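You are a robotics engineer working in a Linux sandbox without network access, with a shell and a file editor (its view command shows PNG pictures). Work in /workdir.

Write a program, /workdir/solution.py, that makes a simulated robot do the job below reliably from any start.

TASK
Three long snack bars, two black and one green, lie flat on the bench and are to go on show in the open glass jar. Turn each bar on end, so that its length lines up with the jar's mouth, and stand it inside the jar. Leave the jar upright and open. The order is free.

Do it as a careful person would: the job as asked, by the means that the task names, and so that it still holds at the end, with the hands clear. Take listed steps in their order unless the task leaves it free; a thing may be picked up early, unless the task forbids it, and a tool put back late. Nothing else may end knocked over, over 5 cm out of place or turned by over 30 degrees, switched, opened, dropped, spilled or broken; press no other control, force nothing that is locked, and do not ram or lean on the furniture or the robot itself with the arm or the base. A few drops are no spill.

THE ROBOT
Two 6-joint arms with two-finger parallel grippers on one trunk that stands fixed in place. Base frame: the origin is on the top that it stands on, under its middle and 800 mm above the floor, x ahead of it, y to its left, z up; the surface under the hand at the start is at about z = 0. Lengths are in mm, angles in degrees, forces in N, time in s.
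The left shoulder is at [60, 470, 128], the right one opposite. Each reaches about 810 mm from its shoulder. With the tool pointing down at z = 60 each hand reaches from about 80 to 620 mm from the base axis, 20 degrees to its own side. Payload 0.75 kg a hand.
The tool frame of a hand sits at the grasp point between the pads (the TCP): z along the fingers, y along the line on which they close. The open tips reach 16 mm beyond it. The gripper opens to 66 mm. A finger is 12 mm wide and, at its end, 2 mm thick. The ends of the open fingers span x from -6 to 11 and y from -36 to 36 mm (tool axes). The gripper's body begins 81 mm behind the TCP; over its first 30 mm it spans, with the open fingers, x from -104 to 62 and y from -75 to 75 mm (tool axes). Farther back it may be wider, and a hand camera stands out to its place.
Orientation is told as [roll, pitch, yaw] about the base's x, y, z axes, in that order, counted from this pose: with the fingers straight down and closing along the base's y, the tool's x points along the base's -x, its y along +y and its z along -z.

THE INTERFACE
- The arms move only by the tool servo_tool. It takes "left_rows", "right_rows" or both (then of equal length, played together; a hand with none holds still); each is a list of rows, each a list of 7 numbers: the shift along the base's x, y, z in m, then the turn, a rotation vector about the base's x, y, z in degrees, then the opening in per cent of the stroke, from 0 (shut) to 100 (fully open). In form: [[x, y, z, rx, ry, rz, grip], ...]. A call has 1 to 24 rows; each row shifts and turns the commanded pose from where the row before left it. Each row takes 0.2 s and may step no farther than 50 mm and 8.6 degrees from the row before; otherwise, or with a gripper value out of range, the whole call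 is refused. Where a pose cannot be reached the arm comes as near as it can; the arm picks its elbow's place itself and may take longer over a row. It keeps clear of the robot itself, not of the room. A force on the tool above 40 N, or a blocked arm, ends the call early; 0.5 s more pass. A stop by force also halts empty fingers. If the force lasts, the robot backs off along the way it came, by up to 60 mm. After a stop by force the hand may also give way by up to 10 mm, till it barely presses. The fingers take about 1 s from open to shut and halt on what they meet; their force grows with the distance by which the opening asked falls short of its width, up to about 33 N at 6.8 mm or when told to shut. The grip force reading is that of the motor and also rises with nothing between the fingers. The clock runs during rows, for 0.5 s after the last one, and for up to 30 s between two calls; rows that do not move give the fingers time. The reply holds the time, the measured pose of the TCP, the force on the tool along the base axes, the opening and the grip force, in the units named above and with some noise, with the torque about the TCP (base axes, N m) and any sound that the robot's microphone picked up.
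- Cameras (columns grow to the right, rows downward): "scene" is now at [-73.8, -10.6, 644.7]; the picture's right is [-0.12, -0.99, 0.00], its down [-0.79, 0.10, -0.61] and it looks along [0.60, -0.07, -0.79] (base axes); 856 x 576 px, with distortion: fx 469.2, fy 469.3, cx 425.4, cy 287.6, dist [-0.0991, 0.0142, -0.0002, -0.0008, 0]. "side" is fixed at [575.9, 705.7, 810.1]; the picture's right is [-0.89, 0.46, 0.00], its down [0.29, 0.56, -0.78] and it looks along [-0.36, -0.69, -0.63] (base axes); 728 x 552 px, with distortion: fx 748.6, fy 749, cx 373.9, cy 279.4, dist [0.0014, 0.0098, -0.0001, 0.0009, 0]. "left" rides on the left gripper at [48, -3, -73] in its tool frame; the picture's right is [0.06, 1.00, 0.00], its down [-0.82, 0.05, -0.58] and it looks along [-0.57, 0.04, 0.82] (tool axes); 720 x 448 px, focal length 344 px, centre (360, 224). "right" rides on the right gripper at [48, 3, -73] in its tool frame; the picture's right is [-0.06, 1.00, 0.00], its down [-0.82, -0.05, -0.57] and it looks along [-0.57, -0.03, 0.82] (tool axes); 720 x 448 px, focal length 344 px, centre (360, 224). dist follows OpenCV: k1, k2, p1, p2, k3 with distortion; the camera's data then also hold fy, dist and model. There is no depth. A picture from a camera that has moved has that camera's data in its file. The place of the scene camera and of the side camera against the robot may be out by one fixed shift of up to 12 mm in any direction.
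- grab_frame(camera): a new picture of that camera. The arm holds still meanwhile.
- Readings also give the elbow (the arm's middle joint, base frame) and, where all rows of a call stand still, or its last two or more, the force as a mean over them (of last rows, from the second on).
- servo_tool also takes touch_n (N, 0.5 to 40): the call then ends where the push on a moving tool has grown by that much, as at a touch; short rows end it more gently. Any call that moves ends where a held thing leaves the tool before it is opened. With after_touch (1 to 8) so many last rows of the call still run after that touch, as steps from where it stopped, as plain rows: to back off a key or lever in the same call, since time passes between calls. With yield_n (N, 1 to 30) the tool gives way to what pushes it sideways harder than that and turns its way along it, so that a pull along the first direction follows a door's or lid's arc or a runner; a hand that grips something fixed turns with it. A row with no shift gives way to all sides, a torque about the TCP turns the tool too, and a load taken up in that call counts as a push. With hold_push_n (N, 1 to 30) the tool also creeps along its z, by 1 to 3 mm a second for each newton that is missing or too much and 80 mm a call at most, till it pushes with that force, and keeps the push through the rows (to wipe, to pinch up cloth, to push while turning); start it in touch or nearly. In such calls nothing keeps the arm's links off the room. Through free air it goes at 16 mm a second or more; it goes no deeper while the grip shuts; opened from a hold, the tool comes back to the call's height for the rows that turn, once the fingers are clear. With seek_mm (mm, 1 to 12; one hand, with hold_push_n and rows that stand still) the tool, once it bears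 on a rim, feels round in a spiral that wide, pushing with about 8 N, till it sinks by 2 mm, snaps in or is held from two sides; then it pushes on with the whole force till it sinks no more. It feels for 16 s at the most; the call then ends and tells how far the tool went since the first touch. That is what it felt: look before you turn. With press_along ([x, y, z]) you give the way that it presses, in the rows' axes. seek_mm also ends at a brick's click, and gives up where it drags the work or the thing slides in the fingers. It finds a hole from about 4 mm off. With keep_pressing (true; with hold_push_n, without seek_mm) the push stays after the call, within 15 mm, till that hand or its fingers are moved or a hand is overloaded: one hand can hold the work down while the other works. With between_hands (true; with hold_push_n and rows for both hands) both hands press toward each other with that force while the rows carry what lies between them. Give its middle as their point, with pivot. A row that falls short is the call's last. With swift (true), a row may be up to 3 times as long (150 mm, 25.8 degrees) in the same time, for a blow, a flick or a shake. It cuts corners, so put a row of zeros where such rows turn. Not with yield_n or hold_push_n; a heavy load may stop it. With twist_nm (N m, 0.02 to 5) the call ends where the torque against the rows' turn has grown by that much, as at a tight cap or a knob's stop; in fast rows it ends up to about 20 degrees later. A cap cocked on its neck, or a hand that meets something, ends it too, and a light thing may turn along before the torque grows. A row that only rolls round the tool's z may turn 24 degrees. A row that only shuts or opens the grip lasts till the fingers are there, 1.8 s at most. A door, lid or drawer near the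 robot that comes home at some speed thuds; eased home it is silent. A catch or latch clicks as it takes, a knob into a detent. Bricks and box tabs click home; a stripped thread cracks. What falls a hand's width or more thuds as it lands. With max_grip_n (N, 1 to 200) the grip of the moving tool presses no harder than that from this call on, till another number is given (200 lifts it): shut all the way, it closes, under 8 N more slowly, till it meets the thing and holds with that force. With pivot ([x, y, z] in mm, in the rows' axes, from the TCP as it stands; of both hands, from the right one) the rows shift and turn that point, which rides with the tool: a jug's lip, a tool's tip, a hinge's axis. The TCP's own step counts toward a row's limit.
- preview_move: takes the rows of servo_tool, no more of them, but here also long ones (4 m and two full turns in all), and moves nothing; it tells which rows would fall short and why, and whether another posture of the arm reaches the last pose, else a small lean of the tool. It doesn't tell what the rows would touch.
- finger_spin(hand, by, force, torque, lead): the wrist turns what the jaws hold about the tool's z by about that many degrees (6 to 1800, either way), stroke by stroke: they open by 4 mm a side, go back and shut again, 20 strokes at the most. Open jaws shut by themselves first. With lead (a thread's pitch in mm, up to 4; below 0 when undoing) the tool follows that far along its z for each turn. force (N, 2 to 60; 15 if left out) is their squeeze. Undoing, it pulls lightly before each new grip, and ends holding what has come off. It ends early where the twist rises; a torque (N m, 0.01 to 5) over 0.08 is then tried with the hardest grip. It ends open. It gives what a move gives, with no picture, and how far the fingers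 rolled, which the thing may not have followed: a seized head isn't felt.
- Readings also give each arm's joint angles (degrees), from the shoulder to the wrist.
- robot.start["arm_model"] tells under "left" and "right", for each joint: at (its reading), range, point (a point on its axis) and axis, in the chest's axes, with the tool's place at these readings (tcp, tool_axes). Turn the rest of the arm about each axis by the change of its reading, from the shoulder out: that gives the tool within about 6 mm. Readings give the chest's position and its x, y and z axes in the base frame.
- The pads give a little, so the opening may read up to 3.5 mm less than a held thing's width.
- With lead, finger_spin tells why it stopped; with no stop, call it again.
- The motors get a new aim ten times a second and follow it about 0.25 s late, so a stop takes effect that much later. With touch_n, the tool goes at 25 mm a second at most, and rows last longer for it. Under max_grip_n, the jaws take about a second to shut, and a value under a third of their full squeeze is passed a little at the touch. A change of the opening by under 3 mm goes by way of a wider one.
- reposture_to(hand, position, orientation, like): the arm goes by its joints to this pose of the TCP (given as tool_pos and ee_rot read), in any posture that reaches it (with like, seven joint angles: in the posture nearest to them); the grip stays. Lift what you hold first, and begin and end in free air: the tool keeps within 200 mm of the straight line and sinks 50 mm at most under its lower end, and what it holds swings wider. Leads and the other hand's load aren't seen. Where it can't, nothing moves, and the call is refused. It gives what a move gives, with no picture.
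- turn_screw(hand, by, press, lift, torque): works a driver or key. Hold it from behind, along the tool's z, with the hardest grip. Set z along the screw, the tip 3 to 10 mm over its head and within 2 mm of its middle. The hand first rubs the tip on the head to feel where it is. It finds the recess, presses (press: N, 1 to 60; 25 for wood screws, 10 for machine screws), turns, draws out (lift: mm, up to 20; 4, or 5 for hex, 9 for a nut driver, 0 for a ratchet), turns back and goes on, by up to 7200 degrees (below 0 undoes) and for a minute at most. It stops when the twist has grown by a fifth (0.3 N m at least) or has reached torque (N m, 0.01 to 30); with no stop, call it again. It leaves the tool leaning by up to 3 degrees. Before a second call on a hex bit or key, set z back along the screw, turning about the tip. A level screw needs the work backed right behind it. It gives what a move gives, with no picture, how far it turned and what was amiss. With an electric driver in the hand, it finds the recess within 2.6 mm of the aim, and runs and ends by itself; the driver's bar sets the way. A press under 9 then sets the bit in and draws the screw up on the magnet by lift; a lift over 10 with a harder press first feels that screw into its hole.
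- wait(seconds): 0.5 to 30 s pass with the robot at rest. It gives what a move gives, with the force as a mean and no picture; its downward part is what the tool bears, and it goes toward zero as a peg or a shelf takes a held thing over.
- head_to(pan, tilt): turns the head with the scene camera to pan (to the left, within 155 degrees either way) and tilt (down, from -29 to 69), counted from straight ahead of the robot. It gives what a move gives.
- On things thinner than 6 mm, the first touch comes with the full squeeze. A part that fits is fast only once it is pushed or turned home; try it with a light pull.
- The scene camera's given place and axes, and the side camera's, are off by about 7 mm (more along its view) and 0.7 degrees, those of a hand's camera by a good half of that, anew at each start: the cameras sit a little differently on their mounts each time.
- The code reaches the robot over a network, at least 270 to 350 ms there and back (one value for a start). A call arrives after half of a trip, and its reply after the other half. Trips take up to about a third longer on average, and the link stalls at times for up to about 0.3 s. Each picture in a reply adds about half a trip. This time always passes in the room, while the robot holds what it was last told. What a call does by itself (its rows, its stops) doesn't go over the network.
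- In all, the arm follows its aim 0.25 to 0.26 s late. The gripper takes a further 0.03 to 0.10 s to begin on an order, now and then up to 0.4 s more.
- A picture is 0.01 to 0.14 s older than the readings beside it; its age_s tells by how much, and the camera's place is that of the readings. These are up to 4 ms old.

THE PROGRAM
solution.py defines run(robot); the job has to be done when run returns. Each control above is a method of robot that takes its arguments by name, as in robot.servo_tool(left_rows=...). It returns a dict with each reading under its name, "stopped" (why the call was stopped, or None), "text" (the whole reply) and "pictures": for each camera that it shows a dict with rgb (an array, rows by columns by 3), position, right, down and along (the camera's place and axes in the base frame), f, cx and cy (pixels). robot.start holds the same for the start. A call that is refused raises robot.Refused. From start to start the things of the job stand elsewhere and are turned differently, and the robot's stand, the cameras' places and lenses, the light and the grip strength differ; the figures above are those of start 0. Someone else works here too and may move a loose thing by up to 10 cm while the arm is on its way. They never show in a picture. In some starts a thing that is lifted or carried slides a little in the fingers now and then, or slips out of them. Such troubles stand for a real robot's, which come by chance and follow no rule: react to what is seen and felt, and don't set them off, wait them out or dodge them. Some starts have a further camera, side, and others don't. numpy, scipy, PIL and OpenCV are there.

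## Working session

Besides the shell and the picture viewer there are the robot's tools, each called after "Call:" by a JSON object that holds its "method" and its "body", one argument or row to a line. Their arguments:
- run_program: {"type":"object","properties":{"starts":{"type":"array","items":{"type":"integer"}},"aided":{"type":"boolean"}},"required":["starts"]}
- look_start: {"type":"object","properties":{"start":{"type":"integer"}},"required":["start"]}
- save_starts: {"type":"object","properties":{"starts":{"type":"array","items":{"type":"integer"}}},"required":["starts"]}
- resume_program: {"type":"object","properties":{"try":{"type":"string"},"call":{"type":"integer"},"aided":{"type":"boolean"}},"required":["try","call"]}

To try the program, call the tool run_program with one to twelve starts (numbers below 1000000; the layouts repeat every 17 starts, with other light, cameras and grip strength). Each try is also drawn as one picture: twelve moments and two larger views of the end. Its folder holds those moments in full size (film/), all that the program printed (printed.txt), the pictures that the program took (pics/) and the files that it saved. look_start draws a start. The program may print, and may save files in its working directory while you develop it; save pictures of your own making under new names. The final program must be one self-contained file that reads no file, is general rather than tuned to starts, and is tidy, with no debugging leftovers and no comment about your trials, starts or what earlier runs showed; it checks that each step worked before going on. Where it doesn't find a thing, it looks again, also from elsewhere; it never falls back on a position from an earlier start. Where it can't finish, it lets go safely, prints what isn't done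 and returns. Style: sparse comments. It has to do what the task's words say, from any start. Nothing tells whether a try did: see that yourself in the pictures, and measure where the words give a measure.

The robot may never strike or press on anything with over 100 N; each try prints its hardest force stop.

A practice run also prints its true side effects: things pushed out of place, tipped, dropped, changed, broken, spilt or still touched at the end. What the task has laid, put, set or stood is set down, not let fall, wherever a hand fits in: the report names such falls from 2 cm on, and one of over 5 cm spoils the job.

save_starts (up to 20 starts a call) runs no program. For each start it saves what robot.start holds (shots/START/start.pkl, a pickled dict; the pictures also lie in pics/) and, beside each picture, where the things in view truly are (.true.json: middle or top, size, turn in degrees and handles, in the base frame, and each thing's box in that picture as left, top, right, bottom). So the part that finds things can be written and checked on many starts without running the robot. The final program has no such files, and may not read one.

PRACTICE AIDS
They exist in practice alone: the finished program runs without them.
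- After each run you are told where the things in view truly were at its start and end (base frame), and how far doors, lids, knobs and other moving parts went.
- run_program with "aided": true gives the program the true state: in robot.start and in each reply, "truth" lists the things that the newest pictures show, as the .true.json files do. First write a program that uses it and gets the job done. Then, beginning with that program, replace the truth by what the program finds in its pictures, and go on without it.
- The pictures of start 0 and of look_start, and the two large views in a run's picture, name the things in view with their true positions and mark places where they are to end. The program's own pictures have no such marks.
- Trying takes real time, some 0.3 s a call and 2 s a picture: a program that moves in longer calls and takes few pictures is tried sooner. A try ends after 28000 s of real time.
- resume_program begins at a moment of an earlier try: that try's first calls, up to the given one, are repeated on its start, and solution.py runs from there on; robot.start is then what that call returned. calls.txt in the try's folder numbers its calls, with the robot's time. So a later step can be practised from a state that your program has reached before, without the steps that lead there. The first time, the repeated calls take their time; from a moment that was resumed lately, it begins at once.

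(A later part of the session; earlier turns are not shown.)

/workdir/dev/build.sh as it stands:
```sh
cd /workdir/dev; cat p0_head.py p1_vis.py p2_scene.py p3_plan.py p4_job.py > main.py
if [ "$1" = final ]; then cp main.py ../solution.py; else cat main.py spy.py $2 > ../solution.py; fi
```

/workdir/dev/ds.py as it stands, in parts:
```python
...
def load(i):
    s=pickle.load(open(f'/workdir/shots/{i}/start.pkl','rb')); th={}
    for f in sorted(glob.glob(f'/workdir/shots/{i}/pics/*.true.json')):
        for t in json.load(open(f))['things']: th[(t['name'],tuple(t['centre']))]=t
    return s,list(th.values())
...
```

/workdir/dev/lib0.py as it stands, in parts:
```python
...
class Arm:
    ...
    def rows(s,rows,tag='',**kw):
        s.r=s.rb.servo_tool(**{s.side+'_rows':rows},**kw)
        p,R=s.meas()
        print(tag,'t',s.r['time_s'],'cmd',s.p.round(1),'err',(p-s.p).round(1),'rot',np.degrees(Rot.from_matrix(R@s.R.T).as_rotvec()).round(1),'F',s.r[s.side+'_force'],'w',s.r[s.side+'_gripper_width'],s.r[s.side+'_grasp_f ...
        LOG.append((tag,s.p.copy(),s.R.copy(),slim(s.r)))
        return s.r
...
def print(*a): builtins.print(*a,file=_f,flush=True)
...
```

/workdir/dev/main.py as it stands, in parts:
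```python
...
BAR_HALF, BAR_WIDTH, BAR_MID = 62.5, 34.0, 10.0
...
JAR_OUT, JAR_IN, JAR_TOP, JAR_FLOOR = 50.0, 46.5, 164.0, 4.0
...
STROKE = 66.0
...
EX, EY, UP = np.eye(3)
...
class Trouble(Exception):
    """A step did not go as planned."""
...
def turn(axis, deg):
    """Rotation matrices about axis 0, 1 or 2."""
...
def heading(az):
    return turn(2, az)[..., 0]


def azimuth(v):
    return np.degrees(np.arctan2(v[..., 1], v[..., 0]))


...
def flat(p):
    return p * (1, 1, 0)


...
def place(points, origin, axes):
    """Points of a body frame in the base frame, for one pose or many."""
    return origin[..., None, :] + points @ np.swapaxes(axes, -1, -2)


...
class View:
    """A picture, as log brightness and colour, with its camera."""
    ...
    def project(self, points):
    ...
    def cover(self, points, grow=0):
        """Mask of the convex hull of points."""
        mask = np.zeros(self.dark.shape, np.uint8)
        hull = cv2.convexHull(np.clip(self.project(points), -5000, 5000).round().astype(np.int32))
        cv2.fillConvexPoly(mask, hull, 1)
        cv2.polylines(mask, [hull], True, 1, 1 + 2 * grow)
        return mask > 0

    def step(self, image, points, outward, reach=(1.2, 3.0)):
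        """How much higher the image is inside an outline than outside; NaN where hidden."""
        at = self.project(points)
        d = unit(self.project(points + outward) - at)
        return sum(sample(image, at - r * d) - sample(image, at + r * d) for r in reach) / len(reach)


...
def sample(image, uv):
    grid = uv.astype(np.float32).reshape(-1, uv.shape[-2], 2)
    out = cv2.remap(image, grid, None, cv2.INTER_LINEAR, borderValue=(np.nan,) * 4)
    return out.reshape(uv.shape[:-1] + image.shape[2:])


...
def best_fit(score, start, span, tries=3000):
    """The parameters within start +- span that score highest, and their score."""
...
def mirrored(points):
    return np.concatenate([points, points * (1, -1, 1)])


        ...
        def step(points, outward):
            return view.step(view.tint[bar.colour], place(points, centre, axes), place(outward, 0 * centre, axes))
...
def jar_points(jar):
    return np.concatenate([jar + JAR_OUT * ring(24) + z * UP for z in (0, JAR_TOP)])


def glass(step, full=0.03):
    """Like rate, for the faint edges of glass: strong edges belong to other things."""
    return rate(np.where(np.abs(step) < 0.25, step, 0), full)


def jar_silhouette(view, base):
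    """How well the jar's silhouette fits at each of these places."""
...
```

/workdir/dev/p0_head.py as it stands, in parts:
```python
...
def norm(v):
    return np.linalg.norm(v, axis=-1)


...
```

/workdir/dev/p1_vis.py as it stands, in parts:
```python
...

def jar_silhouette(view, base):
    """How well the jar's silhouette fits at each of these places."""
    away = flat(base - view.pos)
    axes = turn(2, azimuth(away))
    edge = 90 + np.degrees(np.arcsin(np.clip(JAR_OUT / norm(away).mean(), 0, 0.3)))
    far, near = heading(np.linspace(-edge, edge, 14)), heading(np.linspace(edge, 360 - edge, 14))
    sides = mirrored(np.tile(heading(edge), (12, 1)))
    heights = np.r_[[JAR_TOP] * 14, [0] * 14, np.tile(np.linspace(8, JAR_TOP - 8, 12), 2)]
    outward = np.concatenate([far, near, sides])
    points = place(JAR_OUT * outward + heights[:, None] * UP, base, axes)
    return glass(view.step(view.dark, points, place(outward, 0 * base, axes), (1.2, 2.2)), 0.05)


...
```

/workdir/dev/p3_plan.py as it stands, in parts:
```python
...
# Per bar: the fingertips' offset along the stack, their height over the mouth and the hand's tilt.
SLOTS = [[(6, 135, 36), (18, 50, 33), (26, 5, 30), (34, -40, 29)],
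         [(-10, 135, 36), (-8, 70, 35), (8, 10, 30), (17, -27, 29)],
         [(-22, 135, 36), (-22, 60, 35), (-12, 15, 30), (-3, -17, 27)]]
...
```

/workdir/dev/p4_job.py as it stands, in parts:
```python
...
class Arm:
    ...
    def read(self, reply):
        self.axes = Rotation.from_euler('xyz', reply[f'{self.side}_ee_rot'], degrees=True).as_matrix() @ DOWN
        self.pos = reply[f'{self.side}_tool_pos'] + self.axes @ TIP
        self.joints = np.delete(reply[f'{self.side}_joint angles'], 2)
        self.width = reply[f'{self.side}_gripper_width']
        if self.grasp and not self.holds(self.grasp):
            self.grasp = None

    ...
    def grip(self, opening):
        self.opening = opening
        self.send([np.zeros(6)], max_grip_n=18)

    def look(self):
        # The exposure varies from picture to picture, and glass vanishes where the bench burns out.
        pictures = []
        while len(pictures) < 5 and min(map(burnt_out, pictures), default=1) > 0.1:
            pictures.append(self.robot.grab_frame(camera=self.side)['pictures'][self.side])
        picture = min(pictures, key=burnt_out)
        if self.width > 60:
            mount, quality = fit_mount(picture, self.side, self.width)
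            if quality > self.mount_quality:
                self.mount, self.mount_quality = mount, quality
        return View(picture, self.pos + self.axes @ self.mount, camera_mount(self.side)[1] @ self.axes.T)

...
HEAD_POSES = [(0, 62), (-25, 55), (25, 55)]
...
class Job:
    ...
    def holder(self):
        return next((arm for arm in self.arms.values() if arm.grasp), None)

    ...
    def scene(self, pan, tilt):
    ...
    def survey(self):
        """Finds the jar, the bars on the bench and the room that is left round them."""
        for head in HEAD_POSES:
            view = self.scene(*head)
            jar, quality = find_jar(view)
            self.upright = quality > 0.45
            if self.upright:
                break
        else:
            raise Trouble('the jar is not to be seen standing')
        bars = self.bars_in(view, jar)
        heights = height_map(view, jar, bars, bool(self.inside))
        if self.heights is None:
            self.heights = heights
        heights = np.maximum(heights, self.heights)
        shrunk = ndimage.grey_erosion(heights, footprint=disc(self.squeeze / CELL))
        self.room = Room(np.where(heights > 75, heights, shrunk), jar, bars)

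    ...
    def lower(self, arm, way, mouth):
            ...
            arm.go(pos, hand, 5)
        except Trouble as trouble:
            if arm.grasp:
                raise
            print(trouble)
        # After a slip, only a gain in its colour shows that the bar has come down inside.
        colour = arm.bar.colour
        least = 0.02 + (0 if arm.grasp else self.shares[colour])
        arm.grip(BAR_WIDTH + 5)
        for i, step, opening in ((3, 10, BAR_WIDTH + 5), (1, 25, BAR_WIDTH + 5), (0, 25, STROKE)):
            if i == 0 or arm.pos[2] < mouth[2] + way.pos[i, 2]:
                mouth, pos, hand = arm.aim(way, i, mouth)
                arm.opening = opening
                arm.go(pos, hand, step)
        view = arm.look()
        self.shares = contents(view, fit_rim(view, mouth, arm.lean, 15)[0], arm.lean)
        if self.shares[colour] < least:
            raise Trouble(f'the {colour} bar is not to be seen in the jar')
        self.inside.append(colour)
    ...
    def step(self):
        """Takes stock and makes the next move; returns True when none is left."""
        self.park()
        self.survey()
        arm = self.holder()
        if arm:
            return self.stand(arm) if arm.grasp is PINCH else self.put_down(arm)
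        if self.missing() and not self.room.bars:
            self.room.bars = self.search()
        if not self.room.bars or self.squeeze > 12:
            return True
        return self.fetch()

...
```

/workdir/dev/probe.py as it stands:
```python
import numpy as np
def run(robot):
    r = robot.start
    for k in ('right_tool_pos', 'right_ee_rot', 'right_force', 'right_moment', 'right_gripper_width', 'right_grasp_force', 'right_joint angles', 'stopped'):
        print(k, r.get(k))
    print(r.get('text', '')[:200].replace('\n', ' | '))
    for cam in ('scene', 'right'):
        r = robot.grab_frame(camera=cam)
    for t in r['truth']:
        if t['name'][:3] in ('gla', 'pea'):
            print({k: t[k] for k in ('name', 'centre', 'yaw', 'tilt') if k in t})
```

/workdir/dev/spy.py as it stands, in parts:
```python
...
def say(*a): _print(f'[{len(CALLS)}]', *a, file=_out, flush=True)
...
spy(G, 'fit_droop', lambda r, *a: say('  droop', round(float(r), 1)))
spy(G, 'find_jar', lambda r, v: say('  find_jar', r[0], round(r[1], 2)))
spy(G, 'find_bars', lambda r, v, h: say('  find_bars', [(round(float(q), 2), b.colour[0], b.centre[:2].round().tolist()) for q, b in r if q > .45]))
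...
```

Call:
{"method": "resume_program", "body": {
  "try": "037_start2030",
  "call": 32,
  "aided": true
}}

```text
start 2030: the program ran to its end; ended at 76 s after 2 calls; force stops 0; side effects: jar is still touched; picture: runs/039_start2030/film.png
truly, at the start (base frame, mm): sesame bar middle [302.0, -176.0, 10.0], turned -82.0 degrees; glass storage jar middle [347.0, -39.0, 82.0], turned -15.0 degrees; pea stick pack middle [301.0, 180.0, 10.0], turned -45.0 degrees; sesame bar middle [322.0, -255.0, 10.0], turned 104.0 degrees; ink pad middle [606.0, 475.0, 438.0], turned -90.0 degrees; purple tub lid middle [370.0, 354.0, 64.0], turned -90.0 degrees; green tub lid middle [230.0, 354.0, 64.0], turned -90.0 degrees; sweet scoop middle [300.0, 489.0, 21.0], turned 2.0 degrees; stock card middle [586.0, 630.0, 430.0], turned -90.0 degrees; tub with the purple lid middle [370.0, 354.0, 33.0], turned -90.0 degrees; tub with the green lid middle [230.0, 354.0, 33.0], turned -90.0 degrees; tub with the white lid middle [606.0, 320.0, 463.0], turned -90.0 degrees; tongs middle [326.0, 690.0, 15.0], turned 0.0 degrees; spray bottle trigger middle [404.0, 850.0, 225.0], turned to -0.0 degrees (shut 0.0, open 20.0); shop scale middle [370.0, -530.0, 210.0], turned -90.0 degrees; steel mixing bowl middle [580.0, 384.0, 40.0], turned -90.0 degrees
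truly, at the end (base frame, mm): sesame bar middle [302.0, -176.0, 10.0], turned -82.0 degrees; glass storage jar middle [347.0, -38.0, 82.0], turned -15.0 degrees; pea stick pack middle [372.0, -37.0, 66.0], turned 91.0 degrees; sesame bar middle [322.0, -255.0, 10.0], turned 104.0 degrees; lid middle [550.0, 20.0, 13.0], turned -90.0 degrees; ink pad middle [606.0, 475.0, 438.0], turned -90.0 degrees; purple tub lid middle [370.0, 354.0, 64.0], turned -90.0 degrees; green tub lid middle [230.0, 354.0, 64.0], turned -90.0 degrees; sweet scoop middle [300.0, 489.0, 21.0], turned 2.0 degrees; stock card middle [586.0, 630.0, 430.0], turned -90.0 degrees; tub with the purple lid middle [370.0, 354.0, 33.0], turned -90.0 degrees; tub with the green lid middle [230.0, 354.0, 33.0], turned -90.0 degrees; tub with the white lid middle [606.0, 320.0, 463.0], turned -90.0 degrees; tongs middle [326.0, 690.0, 15.0], turned 0.0 degrees; spray bottle trigger middle [404.0, 850.0, 225.0], turned to -0.0 degrees (shut 0.0, open 20.0); steel mixing bowl middle [580.0, 384.0, 40.0], turned -90.0 degrees
truly, parts that move: spray bottle trigger turns from 0 (shut) to 20 (open) degrees: -0 at the start, -0 to -0 on the way, -0 at the end
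right_tool_pos [364.8, -35.9, 135.4]
right_ee_rot [-3.1, 27.8, 178.2]
right_force [-1.1, -1.1, 9.1]
right_moment [0.06, 0.47, 0.03]
right_gripper_width 34.9
right_grasp_force 0.1
right_joint angles [63.6, 25.3, 0.0, 76.7, -26.3, 65.1, -106.9]
stopped None
time_s: 75.3 | left_tool_pos: [301.1, 469.2, 347.7] | left_ee_rot: [0.1, 0.4, 0.0] | left_force: [-0.2, 0.2, -0.5] | left_mean force: [-0.24, 0.1, -0.04] | left_moment: [-0.03, 0.0, 0.0] | left_gripper_width: 66.
{'name': 'glass storage jar', 'centre': [347.0, -38.0, 82.0], 'yaw': -15.0, 'tilt': 0}
{'name': 'pea stick pack', 'centre': [372.0, -37.0, 66.0], 'yaw': 91.0, 'tilt': 75}
```

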